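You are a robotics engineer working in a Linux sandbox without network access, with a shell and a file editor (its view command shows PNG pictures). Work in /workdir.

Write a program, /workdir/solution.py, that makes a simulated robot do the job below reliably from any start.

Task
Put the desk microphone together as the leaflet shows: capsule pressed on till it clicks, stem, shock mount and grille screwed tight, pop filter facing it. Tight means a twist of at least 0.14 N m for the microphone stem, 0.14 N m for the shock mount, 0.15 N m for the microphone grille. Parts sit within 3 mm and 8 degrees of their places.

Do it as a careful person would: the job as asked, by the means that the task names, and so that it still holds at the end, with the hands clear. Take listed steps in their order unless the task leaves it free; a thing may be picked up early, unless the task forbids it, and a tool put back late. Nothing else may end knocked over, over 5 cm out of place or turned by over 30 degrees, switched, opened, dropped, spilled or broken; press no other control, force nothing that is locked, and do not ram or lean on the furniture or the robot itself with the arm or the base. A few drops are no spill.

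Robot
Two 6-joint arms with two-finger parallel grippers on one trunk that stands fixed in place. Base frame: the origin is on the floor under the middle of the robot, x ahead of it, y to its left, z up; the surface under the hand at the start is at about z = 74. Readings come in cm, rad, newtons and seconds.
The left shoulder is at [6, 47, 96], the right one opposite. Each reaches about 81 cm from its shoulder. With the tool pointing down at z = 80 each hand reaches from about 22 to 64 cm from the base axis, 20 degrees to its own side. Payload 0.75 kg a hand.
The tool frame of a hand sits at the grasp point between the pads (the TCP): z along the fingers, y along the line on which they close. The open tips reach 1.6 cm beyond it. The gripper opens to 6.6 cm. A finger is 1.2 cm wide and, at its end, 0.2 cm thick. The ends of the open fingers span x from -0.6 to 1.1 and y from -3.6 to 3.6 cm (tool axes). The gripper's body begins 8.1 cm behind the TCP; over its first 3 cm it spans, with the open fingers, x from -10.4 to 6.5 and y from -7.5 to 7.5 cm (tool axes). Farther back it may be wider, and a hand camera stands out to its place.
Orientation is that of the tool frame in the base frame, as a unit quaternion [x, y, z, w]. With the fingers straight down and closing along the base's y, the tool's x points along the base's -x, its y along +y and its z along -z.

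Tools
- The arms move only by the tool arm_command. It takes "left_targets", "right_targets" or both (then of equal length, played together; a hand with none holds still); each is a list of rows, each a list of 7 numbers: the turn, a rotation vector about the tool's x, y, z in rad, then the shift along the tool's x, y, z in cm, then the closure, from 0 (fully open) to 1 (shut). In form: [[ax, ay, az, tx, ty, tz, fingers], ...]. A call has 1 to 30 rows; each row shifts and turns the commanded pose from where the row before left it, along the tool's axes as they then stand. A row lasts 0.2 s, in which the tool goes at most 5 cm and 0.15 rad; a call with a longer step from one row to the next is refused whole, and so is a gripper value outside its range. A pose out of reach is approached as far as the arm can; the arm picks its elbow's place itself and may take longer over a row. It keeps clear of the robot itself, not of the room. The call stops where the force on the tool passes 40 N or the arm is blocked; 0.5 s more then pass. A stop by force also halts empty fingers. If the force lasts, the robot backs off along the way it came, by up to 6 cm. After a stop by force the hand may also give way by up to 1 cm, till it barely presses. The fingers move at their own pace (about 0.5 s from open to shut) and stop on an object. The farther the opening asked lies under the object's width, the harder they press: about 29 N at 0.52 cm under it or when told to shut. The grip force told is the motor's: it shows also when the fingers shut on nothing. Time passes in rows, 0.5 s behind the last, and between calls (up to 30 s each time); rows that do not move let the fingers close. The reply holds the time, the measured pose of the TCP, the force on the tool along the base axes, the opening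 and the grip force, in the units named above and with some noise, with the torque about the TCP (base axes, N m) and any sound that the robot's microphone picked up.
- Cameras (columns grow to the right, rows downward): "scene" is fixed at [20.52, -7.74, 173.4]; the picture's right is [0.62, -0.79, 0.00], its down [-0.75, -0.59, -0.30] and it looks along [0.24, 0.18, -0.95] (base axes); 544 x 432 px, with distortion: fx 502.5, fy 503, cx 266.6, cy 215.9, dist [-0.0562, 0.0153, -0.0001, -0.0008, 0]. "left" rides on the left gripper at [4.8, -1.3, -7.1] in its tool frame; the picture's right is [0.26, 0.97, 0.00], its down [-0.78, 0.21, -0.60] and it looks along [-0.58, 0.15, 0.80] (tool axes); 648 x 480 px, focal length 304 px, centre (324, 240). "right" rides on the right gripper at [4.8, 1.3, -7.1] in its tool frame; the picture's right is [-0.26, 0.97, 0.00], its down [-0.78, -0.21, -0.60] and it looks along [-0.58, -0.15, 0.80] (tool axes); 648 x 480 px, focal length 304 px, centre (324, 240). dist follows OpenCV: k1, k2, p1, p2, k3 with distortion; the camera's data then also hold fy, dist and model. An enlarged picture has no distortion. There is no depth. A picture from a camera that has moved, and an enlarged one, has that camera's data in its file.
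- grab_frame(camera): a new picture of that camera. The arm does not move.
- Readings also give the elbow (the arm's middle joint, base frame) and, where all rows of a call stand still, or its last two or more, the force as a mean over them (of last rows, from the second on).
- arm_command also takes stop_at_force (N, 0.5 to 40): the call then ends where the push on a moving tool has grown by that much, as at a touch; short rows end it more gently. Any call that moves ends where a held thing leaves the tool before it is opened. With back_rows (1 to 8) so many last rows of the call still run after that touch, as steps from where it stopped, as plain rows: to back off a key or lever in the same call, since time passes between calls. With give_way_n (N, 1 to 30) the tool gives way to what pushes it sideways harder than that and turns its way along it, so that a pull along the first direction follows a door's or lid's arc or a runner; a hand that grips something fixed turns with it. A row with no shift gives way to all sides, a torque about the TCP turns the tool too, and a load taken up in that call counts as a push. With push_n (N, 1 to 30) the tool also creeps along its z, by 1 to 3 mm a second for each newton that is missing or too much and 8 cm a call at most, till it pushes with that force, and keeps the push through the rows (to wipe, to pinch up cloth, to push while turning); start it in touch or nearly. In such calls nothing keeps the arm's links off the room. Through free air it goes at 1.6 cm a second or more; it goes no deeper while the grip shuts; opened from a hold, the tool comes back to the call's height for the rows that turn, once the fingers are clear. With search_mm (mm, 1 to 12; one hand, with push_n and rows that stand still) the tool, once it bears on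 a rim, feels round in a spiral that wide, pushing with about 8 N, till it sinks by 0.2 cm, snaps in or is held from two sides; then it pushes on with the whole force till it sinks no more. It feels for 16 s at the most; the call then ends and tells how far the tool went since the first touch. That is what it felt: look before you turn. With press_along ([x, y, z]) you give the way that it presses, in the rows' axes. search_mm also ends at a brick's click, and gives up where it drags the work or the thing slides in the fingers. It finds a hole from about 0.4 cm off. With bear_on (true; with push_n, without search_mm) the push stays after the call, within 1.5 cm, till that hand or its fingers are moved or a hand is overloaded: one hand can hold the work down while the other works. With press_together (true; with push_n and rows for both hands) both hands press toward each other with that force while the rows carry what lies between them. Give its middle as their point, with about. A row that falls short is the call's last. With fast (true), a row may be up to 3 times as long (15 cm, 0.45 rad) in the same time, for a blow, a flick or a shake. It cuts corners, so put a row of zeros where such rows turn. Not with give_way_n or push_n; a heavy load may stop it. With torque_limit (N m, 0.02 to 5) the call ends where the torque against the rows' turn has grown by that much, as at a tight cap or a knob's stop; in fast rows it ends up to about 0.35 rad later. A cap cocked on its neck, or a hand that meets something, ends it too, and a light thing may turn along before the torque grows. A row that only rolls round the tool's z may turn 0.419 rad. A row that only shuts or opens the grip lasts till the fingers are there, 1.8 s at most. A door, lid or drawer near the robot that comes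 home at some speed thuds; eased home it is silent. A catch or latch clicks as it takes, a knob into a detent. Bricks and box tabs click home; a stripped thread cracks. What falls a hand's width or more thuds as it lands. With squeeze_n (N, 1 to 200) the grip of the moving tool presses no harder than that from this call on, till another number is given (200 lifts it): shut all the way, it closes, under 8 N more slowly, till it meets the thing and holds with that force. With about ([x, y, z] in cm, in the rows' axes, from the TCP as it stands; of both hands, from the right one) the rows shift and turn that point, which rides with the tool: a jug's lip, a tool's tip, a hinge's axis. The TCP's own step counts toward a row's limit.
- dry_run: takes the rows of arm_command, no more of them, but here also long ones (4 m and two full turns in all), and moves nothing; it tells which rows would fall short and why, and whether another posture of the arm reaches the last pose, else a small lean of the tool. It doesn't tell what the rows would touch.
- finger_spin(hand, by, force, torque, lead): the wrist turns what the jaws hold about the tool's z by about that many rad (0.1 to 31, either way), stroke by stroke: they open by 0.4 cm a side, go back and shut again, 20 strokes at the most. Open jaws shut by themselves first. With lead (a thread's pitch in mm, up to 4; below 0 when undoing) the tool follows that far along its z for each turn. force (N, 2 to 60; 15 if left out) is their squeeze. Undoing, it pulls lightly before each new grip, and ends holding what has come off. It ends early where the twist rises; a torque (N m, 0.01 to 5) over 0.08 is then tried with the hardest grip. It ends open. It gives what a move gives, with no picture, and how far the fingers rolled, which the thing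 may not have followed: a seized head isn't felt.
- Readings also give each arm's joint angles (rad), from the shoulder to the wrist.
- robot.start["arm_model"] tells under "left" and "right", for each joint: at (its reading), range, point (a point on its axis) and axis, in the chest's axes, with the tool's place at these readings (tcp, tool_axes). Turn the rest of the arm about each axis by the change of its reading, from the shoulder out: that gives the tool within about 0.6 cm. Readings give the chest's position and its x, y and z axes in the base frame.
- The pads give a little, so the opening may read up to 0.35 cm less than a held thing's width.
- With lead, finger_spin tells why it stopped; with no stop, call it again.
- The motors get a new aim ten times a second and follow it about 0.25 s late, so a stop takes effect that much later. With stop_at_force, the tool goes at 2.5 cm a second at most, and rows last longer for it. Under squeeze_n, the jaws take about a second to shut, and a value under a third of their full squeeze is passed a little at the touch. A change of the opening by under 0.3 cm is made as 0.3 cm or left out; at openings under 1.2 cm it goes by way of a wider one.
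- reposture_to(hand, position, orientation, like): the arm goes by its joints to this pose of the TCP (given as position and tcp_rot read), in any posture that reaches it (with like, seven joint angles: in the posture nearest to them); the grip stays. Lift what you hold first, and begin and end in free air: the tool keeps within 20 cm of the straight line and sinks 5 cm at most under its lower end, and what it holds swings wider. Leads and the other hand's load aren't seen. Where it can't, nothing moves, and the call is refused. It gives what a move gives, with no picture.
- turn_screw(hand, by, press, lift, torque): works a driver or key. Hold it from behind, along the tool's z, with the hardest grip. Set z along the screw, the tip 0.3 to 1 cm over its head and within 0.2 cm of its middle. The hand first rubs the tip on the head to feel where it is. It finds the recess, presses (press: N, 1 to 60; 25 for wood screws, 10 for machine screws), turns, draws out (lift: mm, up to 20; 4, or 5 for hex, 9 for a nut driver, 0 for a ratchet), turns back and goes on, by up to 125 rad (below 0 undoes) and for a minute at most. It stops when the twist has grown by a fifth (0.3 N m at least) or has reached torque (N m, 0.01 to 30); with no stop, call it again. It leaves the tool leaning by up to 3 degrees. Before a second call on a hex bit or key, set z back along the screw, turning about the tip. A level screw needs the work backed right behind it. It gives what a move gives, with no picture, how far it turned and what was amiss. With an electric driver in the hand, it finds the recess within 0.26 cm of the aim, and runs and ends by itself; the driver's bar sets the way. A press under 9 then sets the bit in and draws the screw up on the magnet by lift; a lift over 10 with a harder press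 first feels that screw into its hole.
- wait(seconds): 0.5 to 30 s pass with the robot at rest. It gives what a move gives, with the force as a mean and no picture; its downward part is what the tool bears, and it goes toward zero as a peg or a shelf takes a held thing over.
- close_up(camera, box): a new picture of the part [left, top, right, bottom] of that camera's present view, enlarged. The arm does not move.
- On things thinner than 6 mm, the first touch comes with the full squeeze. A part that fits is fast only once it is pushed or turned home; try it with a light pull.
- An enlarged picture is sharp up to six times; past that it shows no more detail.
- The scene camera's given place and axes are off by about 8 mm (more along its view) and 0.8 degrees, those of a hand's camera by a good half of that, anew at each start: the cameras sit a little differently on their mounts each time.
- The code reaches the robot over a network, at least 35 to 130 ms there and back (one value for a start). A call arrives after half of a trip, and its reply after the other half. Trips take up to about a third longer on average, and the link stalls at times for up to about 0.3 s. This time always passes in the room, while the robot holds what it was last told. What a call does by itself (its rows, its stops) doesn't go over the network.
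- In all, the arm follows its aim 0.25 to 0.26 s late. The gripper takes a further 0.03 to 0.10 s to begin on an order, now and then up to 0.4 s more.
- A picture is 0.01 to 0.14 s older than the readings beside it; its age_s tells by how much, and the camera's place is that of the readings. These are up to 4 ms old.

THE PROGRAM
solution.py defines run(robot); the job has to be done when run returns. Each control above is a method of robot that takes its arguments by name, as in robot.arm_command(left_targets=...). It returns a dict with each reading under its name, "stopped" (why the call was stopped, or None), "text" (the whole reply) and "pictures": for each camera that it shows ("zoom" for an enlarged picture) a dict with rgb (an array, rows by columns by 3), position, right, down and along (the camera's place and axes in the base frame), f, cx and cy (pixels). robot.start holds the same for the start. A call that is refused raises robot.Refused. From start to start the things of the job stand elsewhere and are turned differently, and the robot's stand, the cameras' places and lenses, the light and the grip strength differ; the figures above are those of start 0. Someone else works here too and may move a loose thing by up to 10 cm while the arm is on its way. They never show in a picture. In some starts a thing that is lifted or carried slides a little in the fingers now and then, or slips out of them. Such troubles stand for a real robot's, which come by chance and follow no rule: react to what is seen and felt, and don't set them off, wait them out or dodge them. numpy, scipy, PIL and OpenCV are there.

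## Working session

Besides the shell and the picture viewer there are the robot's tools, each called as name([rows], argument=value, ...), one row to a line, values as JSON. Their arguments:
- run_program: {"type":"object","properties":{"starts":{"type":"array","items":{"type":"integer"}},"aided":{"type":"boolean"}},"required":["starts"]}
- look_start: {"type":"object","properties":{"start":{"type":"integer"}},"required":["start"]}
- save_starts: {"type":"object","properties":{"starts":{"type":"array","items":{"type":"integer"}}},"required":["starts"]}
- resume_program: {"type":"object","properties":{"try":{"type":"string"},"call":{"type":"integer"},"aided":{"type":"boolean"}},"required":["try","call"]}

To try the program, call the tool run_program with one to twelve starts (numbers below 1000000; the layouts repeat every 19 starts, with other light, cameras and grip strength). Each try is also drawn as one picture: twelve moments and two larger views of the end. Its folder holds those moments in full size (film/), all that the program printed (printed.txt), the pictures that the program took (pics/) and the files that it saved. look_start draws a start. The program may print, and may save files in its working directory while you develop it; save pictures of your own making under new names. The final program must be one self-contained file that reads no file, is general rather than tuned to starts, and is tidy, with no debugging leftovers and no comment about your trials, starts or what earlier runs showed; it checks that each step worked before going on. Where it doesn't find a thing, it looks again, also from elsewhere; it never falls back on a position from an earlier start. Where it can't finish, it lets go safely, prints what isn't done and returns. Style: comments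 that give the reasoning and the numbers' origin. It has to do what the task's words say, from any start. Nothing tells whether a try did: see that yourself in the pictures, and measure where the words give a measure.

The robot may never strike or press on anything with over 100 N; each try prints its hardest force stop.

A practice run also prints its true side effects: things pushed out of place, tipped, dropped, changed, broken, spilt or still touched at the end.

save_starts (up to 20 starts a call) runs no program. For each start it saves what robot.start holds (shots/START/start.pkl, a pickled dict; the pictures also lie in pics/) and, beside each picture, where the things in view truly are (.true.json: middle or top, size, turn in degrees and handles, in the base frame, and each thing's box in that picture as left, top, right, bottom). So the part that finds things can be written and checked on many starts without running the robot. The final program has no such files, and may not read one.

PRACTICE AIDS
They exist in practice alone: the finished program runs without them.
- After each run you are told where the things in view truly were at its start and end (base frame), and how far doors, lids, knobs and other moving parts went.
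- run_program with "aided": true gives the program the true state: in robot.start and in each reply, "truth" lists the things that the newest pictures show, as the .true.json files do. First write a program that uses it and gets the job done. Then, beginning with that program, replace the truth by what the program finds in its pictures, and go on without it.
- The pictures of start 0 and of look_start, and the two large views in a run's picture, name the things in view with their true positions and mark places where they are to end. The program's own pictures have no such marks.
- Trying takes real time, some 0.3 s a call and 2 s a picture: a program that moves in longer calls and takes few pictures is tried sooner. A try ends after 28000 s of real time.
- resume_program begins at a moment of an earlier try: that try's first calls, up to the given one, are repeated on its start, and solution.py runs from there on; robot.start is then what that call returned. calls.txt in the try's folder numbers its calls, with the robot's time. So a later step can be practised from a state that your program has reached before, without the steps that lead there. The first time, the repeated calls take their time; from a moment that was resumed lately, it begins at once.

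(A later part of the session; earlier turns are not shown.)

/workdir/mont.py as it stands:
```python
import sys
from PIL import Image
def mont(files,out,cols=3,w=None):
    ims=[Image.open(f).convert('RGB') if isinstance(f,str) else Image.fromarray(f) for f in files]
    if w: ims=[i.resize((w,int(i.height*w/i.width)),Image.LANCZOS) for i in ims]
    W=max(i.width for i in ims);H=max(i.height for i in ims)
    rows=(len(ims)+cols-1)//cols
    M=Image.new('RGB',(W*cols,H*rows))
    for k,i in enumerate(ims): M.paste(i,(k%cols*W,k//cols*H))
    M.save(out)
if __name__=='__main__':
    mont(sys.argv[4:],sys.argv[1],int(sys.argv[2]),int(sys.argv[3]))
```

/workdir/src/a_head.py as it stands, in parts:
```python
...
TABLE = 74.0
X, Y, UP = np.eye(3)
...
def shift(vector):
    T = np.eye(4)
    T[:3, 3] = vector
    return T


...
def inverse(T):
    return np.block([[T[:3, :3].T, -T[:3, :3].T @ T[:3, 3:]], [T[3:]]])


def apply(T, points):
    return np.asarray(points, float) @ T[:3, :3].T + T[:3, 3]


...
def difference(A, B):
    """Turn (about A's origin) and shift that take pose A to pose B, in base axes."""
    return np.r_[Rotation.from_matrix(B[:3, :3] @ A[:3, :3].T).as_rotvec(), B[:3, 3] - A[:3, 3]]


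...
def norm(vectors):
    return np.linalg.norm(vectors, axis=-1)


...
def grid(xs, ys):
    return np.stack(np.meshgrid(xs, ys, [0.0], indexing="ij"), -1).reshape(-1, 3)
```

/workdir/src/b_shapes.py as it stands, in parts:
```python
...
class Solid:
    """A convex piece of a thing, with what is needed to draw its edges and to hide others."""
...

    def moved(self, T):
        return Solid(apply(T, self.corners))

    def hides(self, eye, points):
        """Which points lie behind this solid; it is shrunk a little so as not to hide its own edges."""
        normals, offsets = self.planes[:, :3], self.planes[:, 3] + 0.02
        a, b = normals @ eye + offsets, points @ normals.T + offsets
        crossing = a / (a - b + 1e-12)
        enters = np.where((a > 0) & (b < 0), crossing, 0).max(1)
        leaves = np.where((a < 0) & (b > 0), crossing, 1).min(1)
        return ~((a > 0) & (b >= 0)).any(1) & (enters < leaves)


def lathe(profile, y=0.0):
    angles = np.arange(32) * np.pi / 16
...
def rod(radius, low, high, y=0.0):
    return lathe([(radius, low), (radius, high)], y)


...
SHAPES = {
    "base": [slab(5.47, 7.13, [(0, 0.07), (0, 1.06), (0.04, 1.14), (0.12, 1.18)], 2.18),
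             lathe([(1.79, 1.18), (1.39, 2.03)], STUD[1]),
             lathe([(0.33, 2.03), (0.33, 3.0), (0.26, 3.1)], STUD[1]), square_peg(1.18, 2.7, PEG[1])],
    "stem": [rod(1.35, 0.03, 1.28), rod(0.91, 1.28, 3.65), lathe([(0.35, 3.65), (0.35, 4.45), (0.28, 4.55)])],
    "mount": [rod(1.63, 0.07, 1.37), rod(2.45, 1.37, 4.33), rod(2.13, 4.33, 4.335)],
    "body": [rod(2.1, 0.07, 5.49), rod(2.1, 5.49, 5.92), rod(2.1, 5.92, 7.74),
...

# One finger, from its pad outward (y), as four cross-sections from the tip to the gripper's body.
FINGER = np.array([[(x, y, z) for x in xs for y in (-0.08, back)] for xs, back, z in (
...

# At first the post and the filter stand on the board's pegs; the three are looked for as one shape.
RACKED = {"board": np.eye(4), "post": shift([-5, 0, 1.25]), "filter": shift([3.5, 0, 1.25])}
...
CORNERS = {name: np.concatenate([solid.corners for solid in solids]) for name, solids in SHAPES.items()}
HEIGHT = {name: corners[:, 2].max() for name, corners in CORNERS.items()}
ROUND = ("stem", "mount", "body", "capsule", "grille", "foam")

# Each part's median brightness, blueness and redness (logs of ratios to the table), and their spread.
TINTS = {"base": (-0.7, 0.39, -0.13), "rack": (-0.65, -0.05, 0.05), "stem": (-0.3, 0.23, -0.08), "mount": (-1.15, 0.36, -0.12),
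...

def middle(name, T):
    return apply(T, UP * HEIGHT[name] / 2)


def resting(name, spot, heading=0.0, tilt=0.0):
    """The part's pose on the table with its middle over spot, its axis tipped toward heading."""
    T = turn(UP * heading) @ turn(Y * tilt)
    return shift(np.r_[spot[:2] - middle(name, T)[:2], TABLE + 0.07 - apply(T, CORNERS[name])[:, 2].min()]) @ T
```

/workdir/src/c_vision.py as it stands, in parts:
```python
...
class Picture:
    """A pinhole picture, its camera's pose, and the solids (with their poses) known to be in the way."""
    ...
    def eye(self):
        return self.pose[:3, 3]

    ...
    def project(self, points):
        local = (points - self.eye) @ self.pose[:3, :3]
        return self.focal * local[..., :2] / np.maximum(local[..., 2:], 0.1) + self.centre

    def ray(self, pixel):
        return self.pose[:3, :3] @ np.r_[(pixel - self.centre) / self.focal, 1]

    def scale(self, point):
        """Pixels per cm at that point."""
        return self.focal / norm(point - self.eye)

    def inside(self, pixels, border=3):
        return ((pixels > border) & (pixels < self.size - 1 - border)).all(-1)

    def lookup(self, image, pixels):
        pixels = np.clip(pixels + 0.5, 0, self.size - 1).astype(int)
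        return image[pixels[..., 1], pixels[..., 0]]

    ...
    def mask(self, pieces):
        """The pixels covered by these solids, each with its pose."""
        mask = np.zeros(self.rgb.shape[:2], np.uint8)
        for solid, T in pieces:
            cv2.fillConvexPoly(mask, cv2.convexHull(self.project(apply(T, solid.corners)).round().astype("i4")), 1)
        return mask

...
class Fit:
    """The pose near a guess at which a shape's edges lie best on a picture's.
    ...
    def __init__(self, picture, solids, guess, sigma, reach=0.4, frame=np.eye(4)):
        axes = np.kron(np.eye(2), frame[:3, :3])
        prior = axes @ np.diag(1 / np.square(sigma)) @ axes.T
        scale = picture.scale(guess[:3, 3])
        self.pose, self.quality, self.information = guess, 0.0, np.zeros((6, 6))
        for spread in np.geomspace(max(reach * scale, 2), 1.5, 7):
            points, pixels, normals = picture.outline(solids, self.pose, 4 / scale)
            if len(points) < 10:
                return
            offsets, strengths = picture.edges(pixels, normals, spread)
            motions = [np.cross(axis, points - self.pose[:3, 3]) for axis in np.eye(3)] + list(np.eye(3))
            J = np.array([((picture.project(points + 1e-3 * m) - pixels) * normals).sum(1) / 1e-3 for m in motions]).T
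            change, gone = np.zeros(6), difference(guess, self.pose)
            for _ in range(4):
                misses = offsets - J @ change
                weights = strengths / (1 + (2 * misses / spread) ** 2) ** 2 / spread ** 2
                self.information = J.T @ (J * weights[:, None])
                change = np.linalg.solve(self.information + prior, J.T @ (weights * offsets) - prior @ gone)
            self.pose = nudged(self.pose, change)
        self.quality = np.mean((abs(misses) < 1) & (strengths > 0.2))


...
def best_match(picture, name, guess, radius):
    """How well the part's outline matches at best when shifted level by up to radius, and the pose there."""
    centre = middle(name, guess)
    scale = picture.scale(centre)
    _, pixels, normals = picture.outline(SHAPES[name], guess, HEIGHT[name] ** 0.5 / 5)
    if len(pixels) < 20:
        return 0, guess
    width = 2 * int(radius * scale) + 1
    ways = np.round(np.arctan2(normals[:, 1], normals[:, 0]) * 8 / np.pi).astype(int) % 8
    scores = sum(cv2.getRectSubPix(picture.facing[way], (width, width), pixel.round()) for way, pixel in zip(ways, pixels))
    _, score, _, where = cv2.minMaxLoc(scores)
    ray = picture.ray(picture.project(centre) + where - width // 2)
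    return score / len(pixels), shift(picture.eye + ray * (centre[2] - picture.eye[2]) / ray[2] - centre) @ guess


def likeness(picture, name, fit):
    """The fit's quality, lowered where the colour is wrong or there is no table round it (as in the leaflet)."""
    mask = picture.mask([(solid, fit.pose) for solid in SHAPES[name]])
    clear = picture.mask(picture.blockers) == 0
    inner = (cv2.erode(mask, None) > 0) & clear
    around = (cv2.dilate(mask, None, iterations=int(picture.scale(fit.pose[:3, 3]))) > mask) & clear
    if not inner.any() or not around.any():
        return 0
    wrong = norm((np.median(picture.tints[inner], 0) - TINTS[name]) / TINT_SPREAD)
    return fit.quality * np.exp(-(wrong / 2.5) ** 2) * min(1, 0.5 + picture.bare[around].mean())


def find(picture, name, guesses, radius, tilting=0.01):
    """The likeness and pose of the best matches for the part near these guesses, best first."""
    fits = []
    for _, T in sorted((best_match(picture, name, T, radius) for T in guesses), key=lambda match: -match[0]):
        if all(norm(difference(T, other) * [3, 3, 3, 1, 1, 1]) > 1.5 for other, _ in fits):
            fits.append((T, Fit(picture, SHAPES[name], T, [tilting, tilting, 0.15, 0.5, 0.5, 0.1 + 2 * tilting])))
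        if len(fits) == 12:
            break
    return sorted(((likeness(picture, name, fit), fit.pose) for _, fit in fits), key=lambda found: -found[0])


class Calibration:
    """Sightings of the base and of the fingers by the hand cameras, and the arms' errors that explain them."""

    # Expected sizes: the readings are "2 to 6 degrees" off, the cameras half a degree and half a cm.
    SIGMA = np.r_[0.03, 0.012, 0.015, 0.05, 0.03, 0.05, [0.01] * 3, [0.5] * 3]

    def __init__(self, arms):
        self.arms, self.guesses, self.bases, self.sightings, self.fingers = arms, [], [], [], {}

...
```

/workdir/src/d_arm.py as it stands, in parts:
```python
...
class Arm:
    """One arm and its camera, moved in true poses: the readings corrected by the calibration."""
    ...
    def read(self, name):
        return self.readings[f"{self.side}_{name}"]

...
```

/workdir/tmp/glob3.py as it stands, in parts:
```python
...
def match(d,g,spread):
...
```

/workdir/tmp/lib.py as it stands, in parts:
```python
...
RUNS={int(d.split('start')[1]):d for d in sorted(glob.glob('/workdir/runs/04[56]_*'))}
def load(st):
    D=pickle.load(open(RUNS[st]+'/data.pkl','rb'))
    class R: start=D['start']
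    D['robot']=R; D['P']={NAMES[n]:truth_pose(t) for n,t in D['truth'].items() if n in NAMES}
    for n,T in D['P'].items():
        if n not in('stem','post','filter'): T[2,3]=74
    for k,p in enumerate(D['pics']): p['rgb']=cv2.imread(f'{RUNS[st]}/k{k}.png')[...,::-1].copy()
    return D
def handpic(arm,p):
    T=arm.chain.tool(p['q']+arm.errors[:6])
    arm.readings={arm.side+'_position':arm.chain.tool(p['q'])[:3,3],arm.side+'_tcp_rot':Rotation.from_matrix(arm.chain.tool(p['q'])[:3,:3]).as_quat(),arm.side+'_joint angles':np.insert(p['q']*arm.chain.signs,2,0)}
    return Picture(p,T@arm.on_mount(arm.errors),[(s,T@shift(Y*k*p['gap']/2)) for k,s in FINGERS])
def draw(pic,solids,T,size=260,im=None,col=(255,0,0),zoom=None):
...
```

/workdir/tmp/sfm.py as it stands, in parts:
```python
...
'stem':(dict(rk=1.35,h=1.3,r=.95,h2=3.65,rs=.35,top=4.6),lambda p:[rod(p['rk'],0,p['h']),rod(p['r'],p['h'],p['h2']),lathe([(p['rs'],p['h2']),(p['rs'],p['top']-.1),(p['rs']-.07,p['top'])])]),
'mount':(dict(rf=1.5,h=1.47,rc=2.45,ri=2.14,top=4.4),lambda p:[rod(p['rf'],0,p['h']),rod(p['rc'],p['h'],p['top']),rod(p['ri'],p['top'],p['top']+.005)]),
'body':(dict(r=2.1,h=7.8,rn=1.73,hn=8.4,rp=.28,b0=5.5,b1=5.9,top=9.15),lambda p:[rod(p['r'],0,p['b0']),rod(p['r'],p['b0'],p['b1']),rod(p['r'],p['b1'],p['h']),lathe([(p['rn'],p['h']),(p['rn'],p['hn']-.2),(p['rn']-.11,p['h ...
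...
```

View /workdir/tmp/a.png

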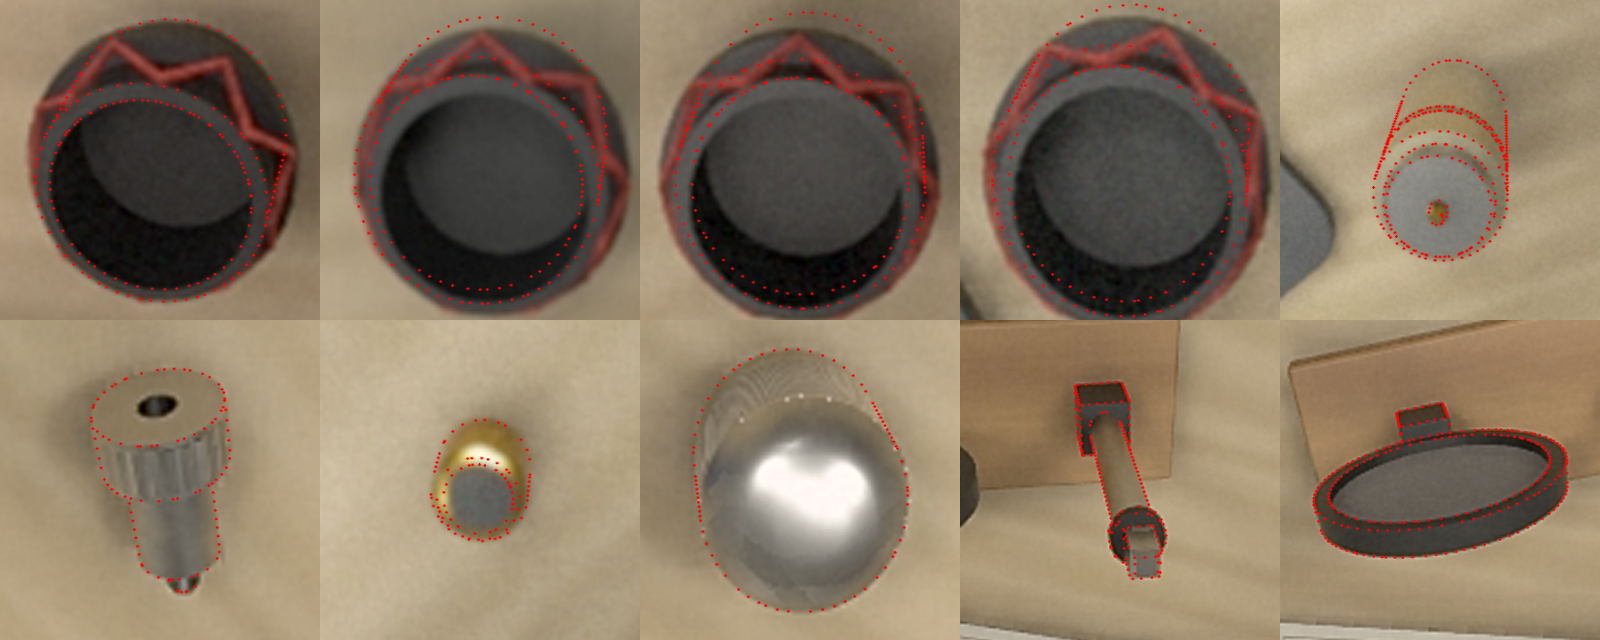

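```bash
cd /workdir; export OMP_NUM_THREADS=1 OPENBLAS_NUM_THREADS=1
cat > tmp/t.py <<'E'
exec(open('tmp/lib.py').read())
S=pickle.load(open('tmp/sfm.pkl','rb')); V=[]
for s in S[:8]:
    D=load(s['st']); T=s['P']['mount']
    for p,(k,q,pose,tag) in zip(D['pics'][1:],s['pics']):
        pic=Picture(p,pose); c=middle('mount',T); d=pose[:3,3]-c; uv=pic.project(c)
        if pic.inside(uv,50) and uv[1]<300 and norm(d)<38: V.append((d[2]/norm(d),s['st'],p,pose,T))
V.sort(key=lambda v:v[0]); M=[]
sh=[rod(1.63, 0.07, 1.37), rod(2.45, 1.37, 4.33), rod(2.13, 4.33, 4.335),rod(2.75,2.4,3.2)]
for e,st,p,pose,T in V[:4]+V[len(V)//3::len(V)//6][:4]:
    pic=Picture(p,pose); M.append(draw(pic,sh,T@shift(UP*-.07),400,col=(0,255,0),zoom=55/pic.scale(T[:3,3])))
mont(M,'tmp/a.png',4)
E
python3 tmp/t.py; ls runs/04[0-4]*/pics | head -40 | tr '\n' ' '
```

```text
runs/040_start1/pics: 601_right.json 601_right.png 604_right.json 604_right.png 611_right.json 611_right.png 628_right.json 628_right.png 631_right.json 631_right.png  runs/041_start1/pics: 632_right.json 632_right.png 634_right.json 634_right.png 651_right.json 651_right.png 655_right.json 655_right.png 669_right.json 669_right.png  runs/042_start1/pics: 670_right.json 670_right.png 672_right.json 672_right.png  runs/043_start1/pics: 671_right.json 671_right.png 673_right.json 673_right.png 677_right.json 677_right.png 692_right.json 692_right.png 693_zoom.json 
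```

View /workdir/tmp/a.png

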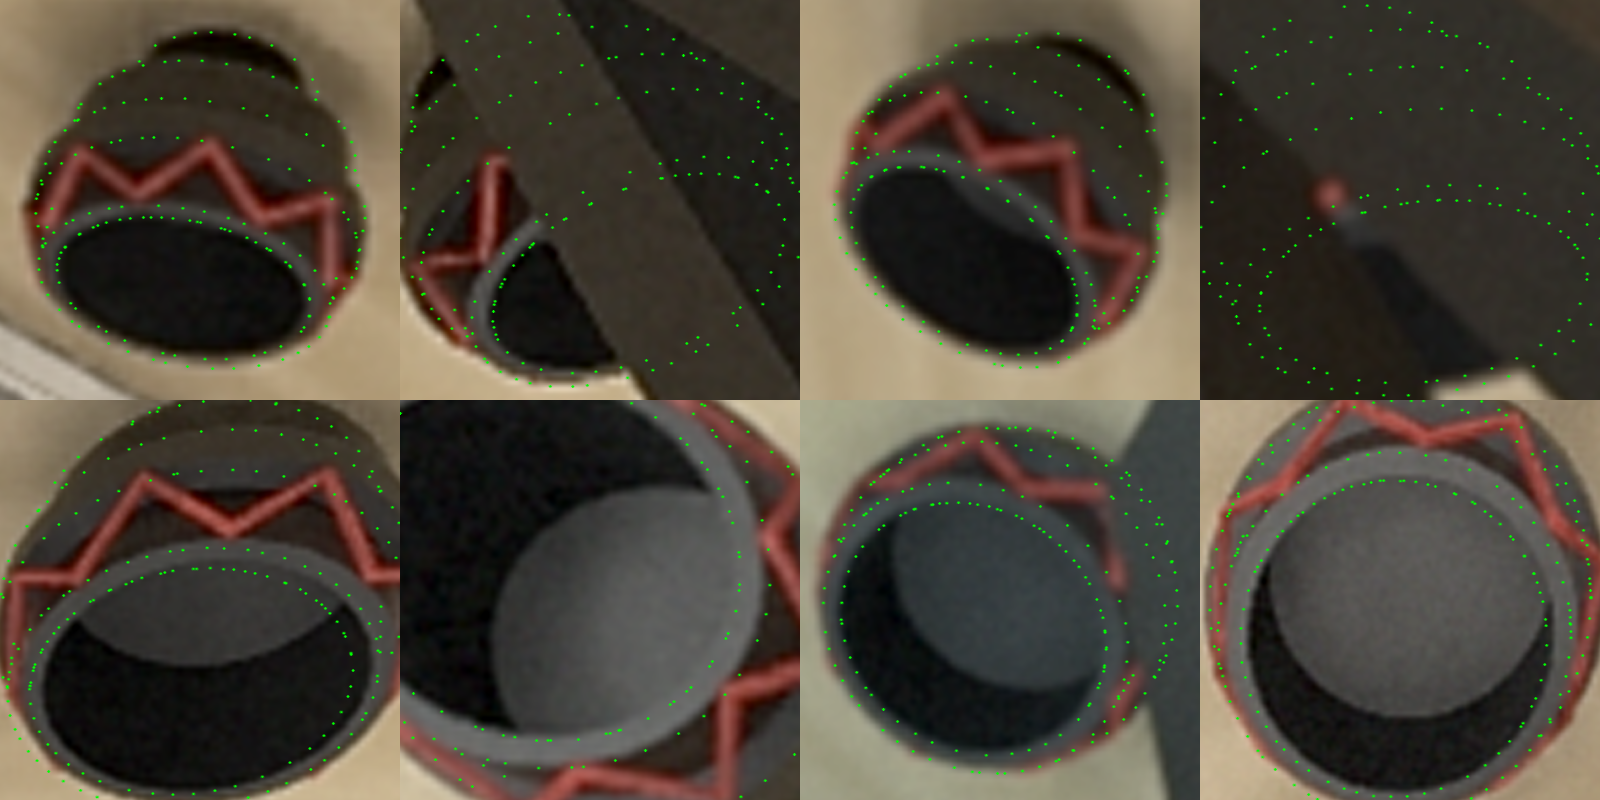

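```bash
cd /workdir; export OMP_NUM_THREADS=1 OPENBLAS_NUM_THREADS=1
sed -i "s/'mount':(dict(rf=1.5,h=1.47,rc=2.45,ri=2.14,top=4.4),lambda p:\[/'mount':(dict(rf=1.6,h=1.4,rc=2.45,ri=2.14,top=4.3,rr=2.75,z0=2.35,z1=3.1),lambda p:[rod(p['rr'],p['z0'],p['z1']),/" tmp/sfm.py
python3 - <<'E'
import pickle,numpy as np
g=pickle.load(open('/workdir/tmp/sfm_g.pkl','rb')); g=np.insert(g,23,[2.75,2.35,3.1]); pickle.dump(g,open('/workdir/tmp/sfm_g.pkl','wb'))
E
time python3 tmp/sfm.py 2>&1 | cut -c1-220 | grep -v "^\[\|^ "
```

```text
3 1.3627287149429321
2 0.8714734017848969
1.5 0.6076862812042236
1.5 0.5026797354221344
base {'hx': 5.46, 'hy': 7.1, 'rc': 2.16, 'h': 1.14, 'r0': 1.79, 'r1': 1.38, 'h1': 1.98, 'yb': 1.66, 'rs': 0.32, 'hs': 3.04, 'zp': 2.61, 'yp': -4.96}
stem {'rk': 1.34, 'h': 1.25, 'r': 0.91, 'h2': 3.63, 'rs': 0.35, 'top': 4.5}
mount {'rf': 1.63, 'h': 1.28, 'rc': 2.45, 'ri': 2.13, 'top': 4.23, 'rr': 2.77, 'z0': 2.33, 'z1': 3.13}
body {'r': 2.1, 'h': 7.64, 'rn': 1.74, 'hn': 8.28, 'rp': 0.26, 'b0': 5.43, 'b1': 5.84, 'top': 8.95}
capsule {'r': 1.04, 'h': 1.47, 'rt': 0.89, 'rd': 0.76, 'top': 1.76}
grille {'r': 2.1, 'h': 3.08, 'rt': 0.67, 'top': 4.28}
foam {'r': 2.83, 'h': 3.83, 'rt': -0.02, 'top': 5.63}
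post {'b': 0.88, 'h': 2.09, 'r': 0.58, 'c0': 9.76, 'c1': 10.14, 'rc': 0.78, 'top': 11.61}
filter {'b': 0.87, 'h': 1.97, 'hy': 0.39, 'r': 3.97, 'ri': 3.47}
board {'hx': 7.99, 'hy': 2.99, 'h': 1.01}
{'stem': array([ 0.  , -0.05]), 'post': array([-0.,  0.]), 'filter': array([-0.  , -0.04])}
real	0m34.471s
user	0m33.777s
sys	0m0.416s
```

```bash
cd /workdir; export OMP_NUM_THREADS=1 OPENBLAS_NUM_THREADS=1
python3 - <<'E'
s=open('src/b_shapes.py').read()
s=s.replace('"mount": [rod(1.63, 0.07, 1.37), rod(2.45, 1.37, 4.33), rod(2.13, 4.33, 4.335)],','"mount": [rod(1.63, 0.07, 1.37), rod(2.45, 1.37, 4.33), rod(2.77, 2.4, 3.2), rod(2.13, 4.33, 4.335)],')
s=s.replace('''    def moved(self, T):
        return Solid(apply(T, self.corners))
''','''    def moved(self, T):
        return Solid(apply(T, self.corners))

    def distance(self, points):
        """How far outside the points lie, at the least."""
        return (points @ self.planes[:, :3].T + self.planes[:, 3]).max(-1)

    def skin(self):
        """Points all over the surface, at most 1 cm apart."""
        ticks = [np.linspace(a, b, int(b - a) + 2) for a, b in zip(self.corners.min(0), self.corners.max(0))]
        points = np.array(list(itertools.product(*ticks)))
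        points = np.r_[self.corners, points[abs(self.distance(points) + 0.45) < 0.5]]
        return points[np.unique((points / 0.7).round(), axis=0, return_index=True)[1]]
''')
a=s.index('# One finger'); b=s.index('# At first the post')
fing=s[a:b]; s=s[:a]+s[b:]
s=s.replace('''ROUND = (''','''RADIUS = {name: norm(corners[:, :2]).max() for name, corners in CORNERS.items()}
SKIN = {name: np.concatenate([solid.skin() for solid in solids]) for name, solids in SHAPES.items()}
ROUND = (''')
a=s.index("# Each part's median"); b=s.index('def middle')
s=s[:a]+'''# Each part's median brightness, blueness and redness (logs of ratios to the table's), and how much they
# vary. The body's polished top turns white where it mirrors the lamp.
TINTS = {"base": (-0.7, 0.39, -0.13), "rack": (-0.65, -0.05, 0.05), "stem": (-0.3, 0.23, -0.08),
         "mount": (-1.15, 0.36, -0.12), "body": (-0.1, 0.0, -0.03), "capsule": (-0.75, -0.25, 0.01),
         "grille": (-0.4, 0.25, -0.08), "foam": (-0.5, 1.28, -0.5), "post": (-0.85, 0.0, 0.02), "filter": (-1.0, 0.25, -0.08)}
TINT_SPREAD = {name: (0.6, 0.25, 0.08) if name == "body" else (0.35, 0.2, 0.08) for name in TINTS}

'''+fing.rstrip()+'''
# The gripper's rail, camera and motor block, from the robot's description and from pictures of it.
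GRIPPER = [Solid(list(itertools.product(*spans))) for spans in (
    ((-2.8, 2.8), (-7.5, 7.5), (-11.5, -8.1)), ((2.8, 6.8), (-3, 3), (-12, -6.8)), ((-10.4, 2.8), (-3.5, 3.5), (-15, -10.2)))]


'''+s[b:]
open('src/b_shapes.py','w').write(s)

s=open('src/c_vision.py').read()
s=s.replace("/ TINT_SPREAD)","/ TINT_SPREAD[name])")
s=s.replace('''        for spread in np.geomspace(max(reach * scale, 2), 1.5, 7):''','''        close = max(1, 0.05 * scale)  # the shapes are good to about 0.05 cm
        for spread in np.geomspace(max(reach * scale, 2), 1.5 * close, 7):''').replace("(abs(misses) < 1)","(abs(misses) < close)")
a=s.index('def find('); b=s.index('class Calibration')
s=s[:a]+'''def refined(picture, name, guess, tilting=0.01):
    """The likeness and the pose of the part, fitted from a close guess."""
    fit = Fit(picture, SHAPES[name], guess, [tilting, tilting, 0.15, 0.5, 0.5, 0.15 + 2 * tilting])
    return likeness(picture, name, fit), fit.pose


def candidates(picture, name, stances, unexplained):
    """Poses at which the part may be, anywhere in the picture, in any of its stances (heading and tilt).

    The picture is searched in tiles of 4 degrees, within which the outline hardly changes.
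    """
    tile, matches, fits = picture.focal / 14, [], []
    room = distance_transform_edt(~unexplained)
    for pixel in grid(*(np.arange(tile / 2, size, tile) for size in picture.size))[:, :2]:
        spot = picture.onto(pixel, TABLE + HEIGHT[name] / 3)
        if picture.lookup(room, pixel) < 0.7 * tile and 20 < spot[0] < 78 and abs(spot[1]) < 46:
            matches += [best_match(picture, name, resting(name, spot, *stance), 0.7 * tile / picture.scale(spot))
                        for stance in stances]
    for _, T in sorted(matches, key=lambda match: -match[0]):
        if len(fits) < 12 and all(norm(difference(T, other) * [3, 3, 3, 1, 1, 1]) > 1.5 for other in fits):
            fits.append(T)
    return [T for _, T in sorted((refined(picture, name, T) for T in fits), key=lambda found: -found[0])[:5]]


'''+s[b:]
s=s.replace('''    def ray(self, pixel):
        return self.pose[:3, :3] @ np.r_[(pixel - self.centre) / self.focal, 1]
''','''    def ray(self, pixel):
        return self.pose[:3, :3] @ np.r_[(pixel - self.centre) / self.focal, 1]

    def onto(self, pixel, height):
        """The point at that height which the pixel shows (a far one if it looks upward)."""
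        ray = self.ray(pixel)
        return self.eye + ray * (height - self.eye[2]) / min(ray[2], -1e-3)
''')
s=s.replace('''    ray = picture.ray(picture.project(centre) + where - width // 2)
    return score / len(pixels), shift(picture.eye + ray * (centre[2] - picture.eye[2]) / ray[2] - centre) @ guess''','''    return score / len(pixels), shift(picture.onto(picture.project(centre) + where - width // 2, centre[2]) - centre) @ guess''')
s=s.replace('''            cv2.fillConvexPoly(mask, cv2.convexHull(self.project(apply(T, solid.corners)).round().astype("i4")), 1)''','''            corners = apply(T, solid.corners)
            if ((corners - self.eye) @ self.pose[:3, 2]).max() > 1:
                cv2.fillConvexPoly(mask, cv2.convexHull(self.project(corners).round().astype("i4")), 1)''')
open('src/c_vision.py','w').write(s)
E
cat > tmp/map.py <<'E'
exec(open('tmp/lib.py').read())
def pieces(poses): return [(s,T) for n,T in poses.items() for s in SHAPES[n]]
def carve(pictures,poses):
    cells = grid(np.arange(20, 84), np.arange(-50, 51))
    voxels = cells[:, None] + UP * (TABLE + np.arange(0.5, 32))[:, None]
    free, taken = np.zeros((2, *voxels.shape[:2]))
    for picture in pictures:
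        known = picture.mask(pieces(poses) + picture.blockers)
        pixels, scale = picture.project(voxels), picture.scale(voxels)
        inside = picture.inside(pixels)
        free += inside & (picture.lookup(distance_transform_edt(picture.bare & (known == 0)), pixels) > 0.5 * scale)
        taken += inside & ~picture.lookup(picture.bare, pixels) & (picture.lookup(distance_transform_edt(known == 0), pixels) > 1.0 * scale)
    solid = np.cumprod(free <= 0.1*taken, 1) > 0
    solid &= (solid & (taken>0))[:,:3].any(1)[:,None]
    return solid.sum(1).reshape(64,101), (free[:,0]>0).reshape(64,101)
M=[]
for st in sorted(RUNS)[:12]:
    D=load(st); arms=[Arm(D['robot'],h) for h in('left','right')]; E,B=pickle.load(open(f'tmp/err{st}.pkl','rb')); P=D['P']; P['board']=P['post']@inverse(RACKED['post'])
    for a,e in zip(arms,E): a.errors=e
    Dl=B@inverse(P['base']); P={n:Dl@T for n,T in P.items()}
    p=D['pics'][0]; pic=Picture(p,p['pose']); T=refined(pic,'base',best_match(pic,'base',B,4)[1])[1]; pic.pose=B@inverse(T)@pic.pose
    pics=[pic]+[handpic(arms[p['side']=='right'],p) for p in D['pics'] if p['tag']=='cal']
    t0=time.time(); H,F=carve(pics,P); print(round(time.time()-t0,1),end=' ')
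    im=cv2.applyColorMap((H*8).clip(0,255).astype('u1'),cv2.COLORMAP_JET)[...,::-1].copy(); im[H==0]=(90,90,90); im[(H==0)&F]=(0,0,0); im=cv2.resize(im,None,fx=4,fy=4,interpolation=0)
    for n,T in P.items(): cv2.polylines(im,[cv2.convexHull(((apply(T,CORNERS[n])[:,1::-1]-[-50.5,19.5])*4).astype('i4'))],True,(255,255,255))
    M.append(im[::-1,::-1].copy())
mont(M,'tmp/a.png',4)
E
python3 tmp/map.py
```

```text
1.1 1.1 1.1 1.1 1.2 1.1 1.1 1.2 1.2 1.2 1.1 1.3 
```

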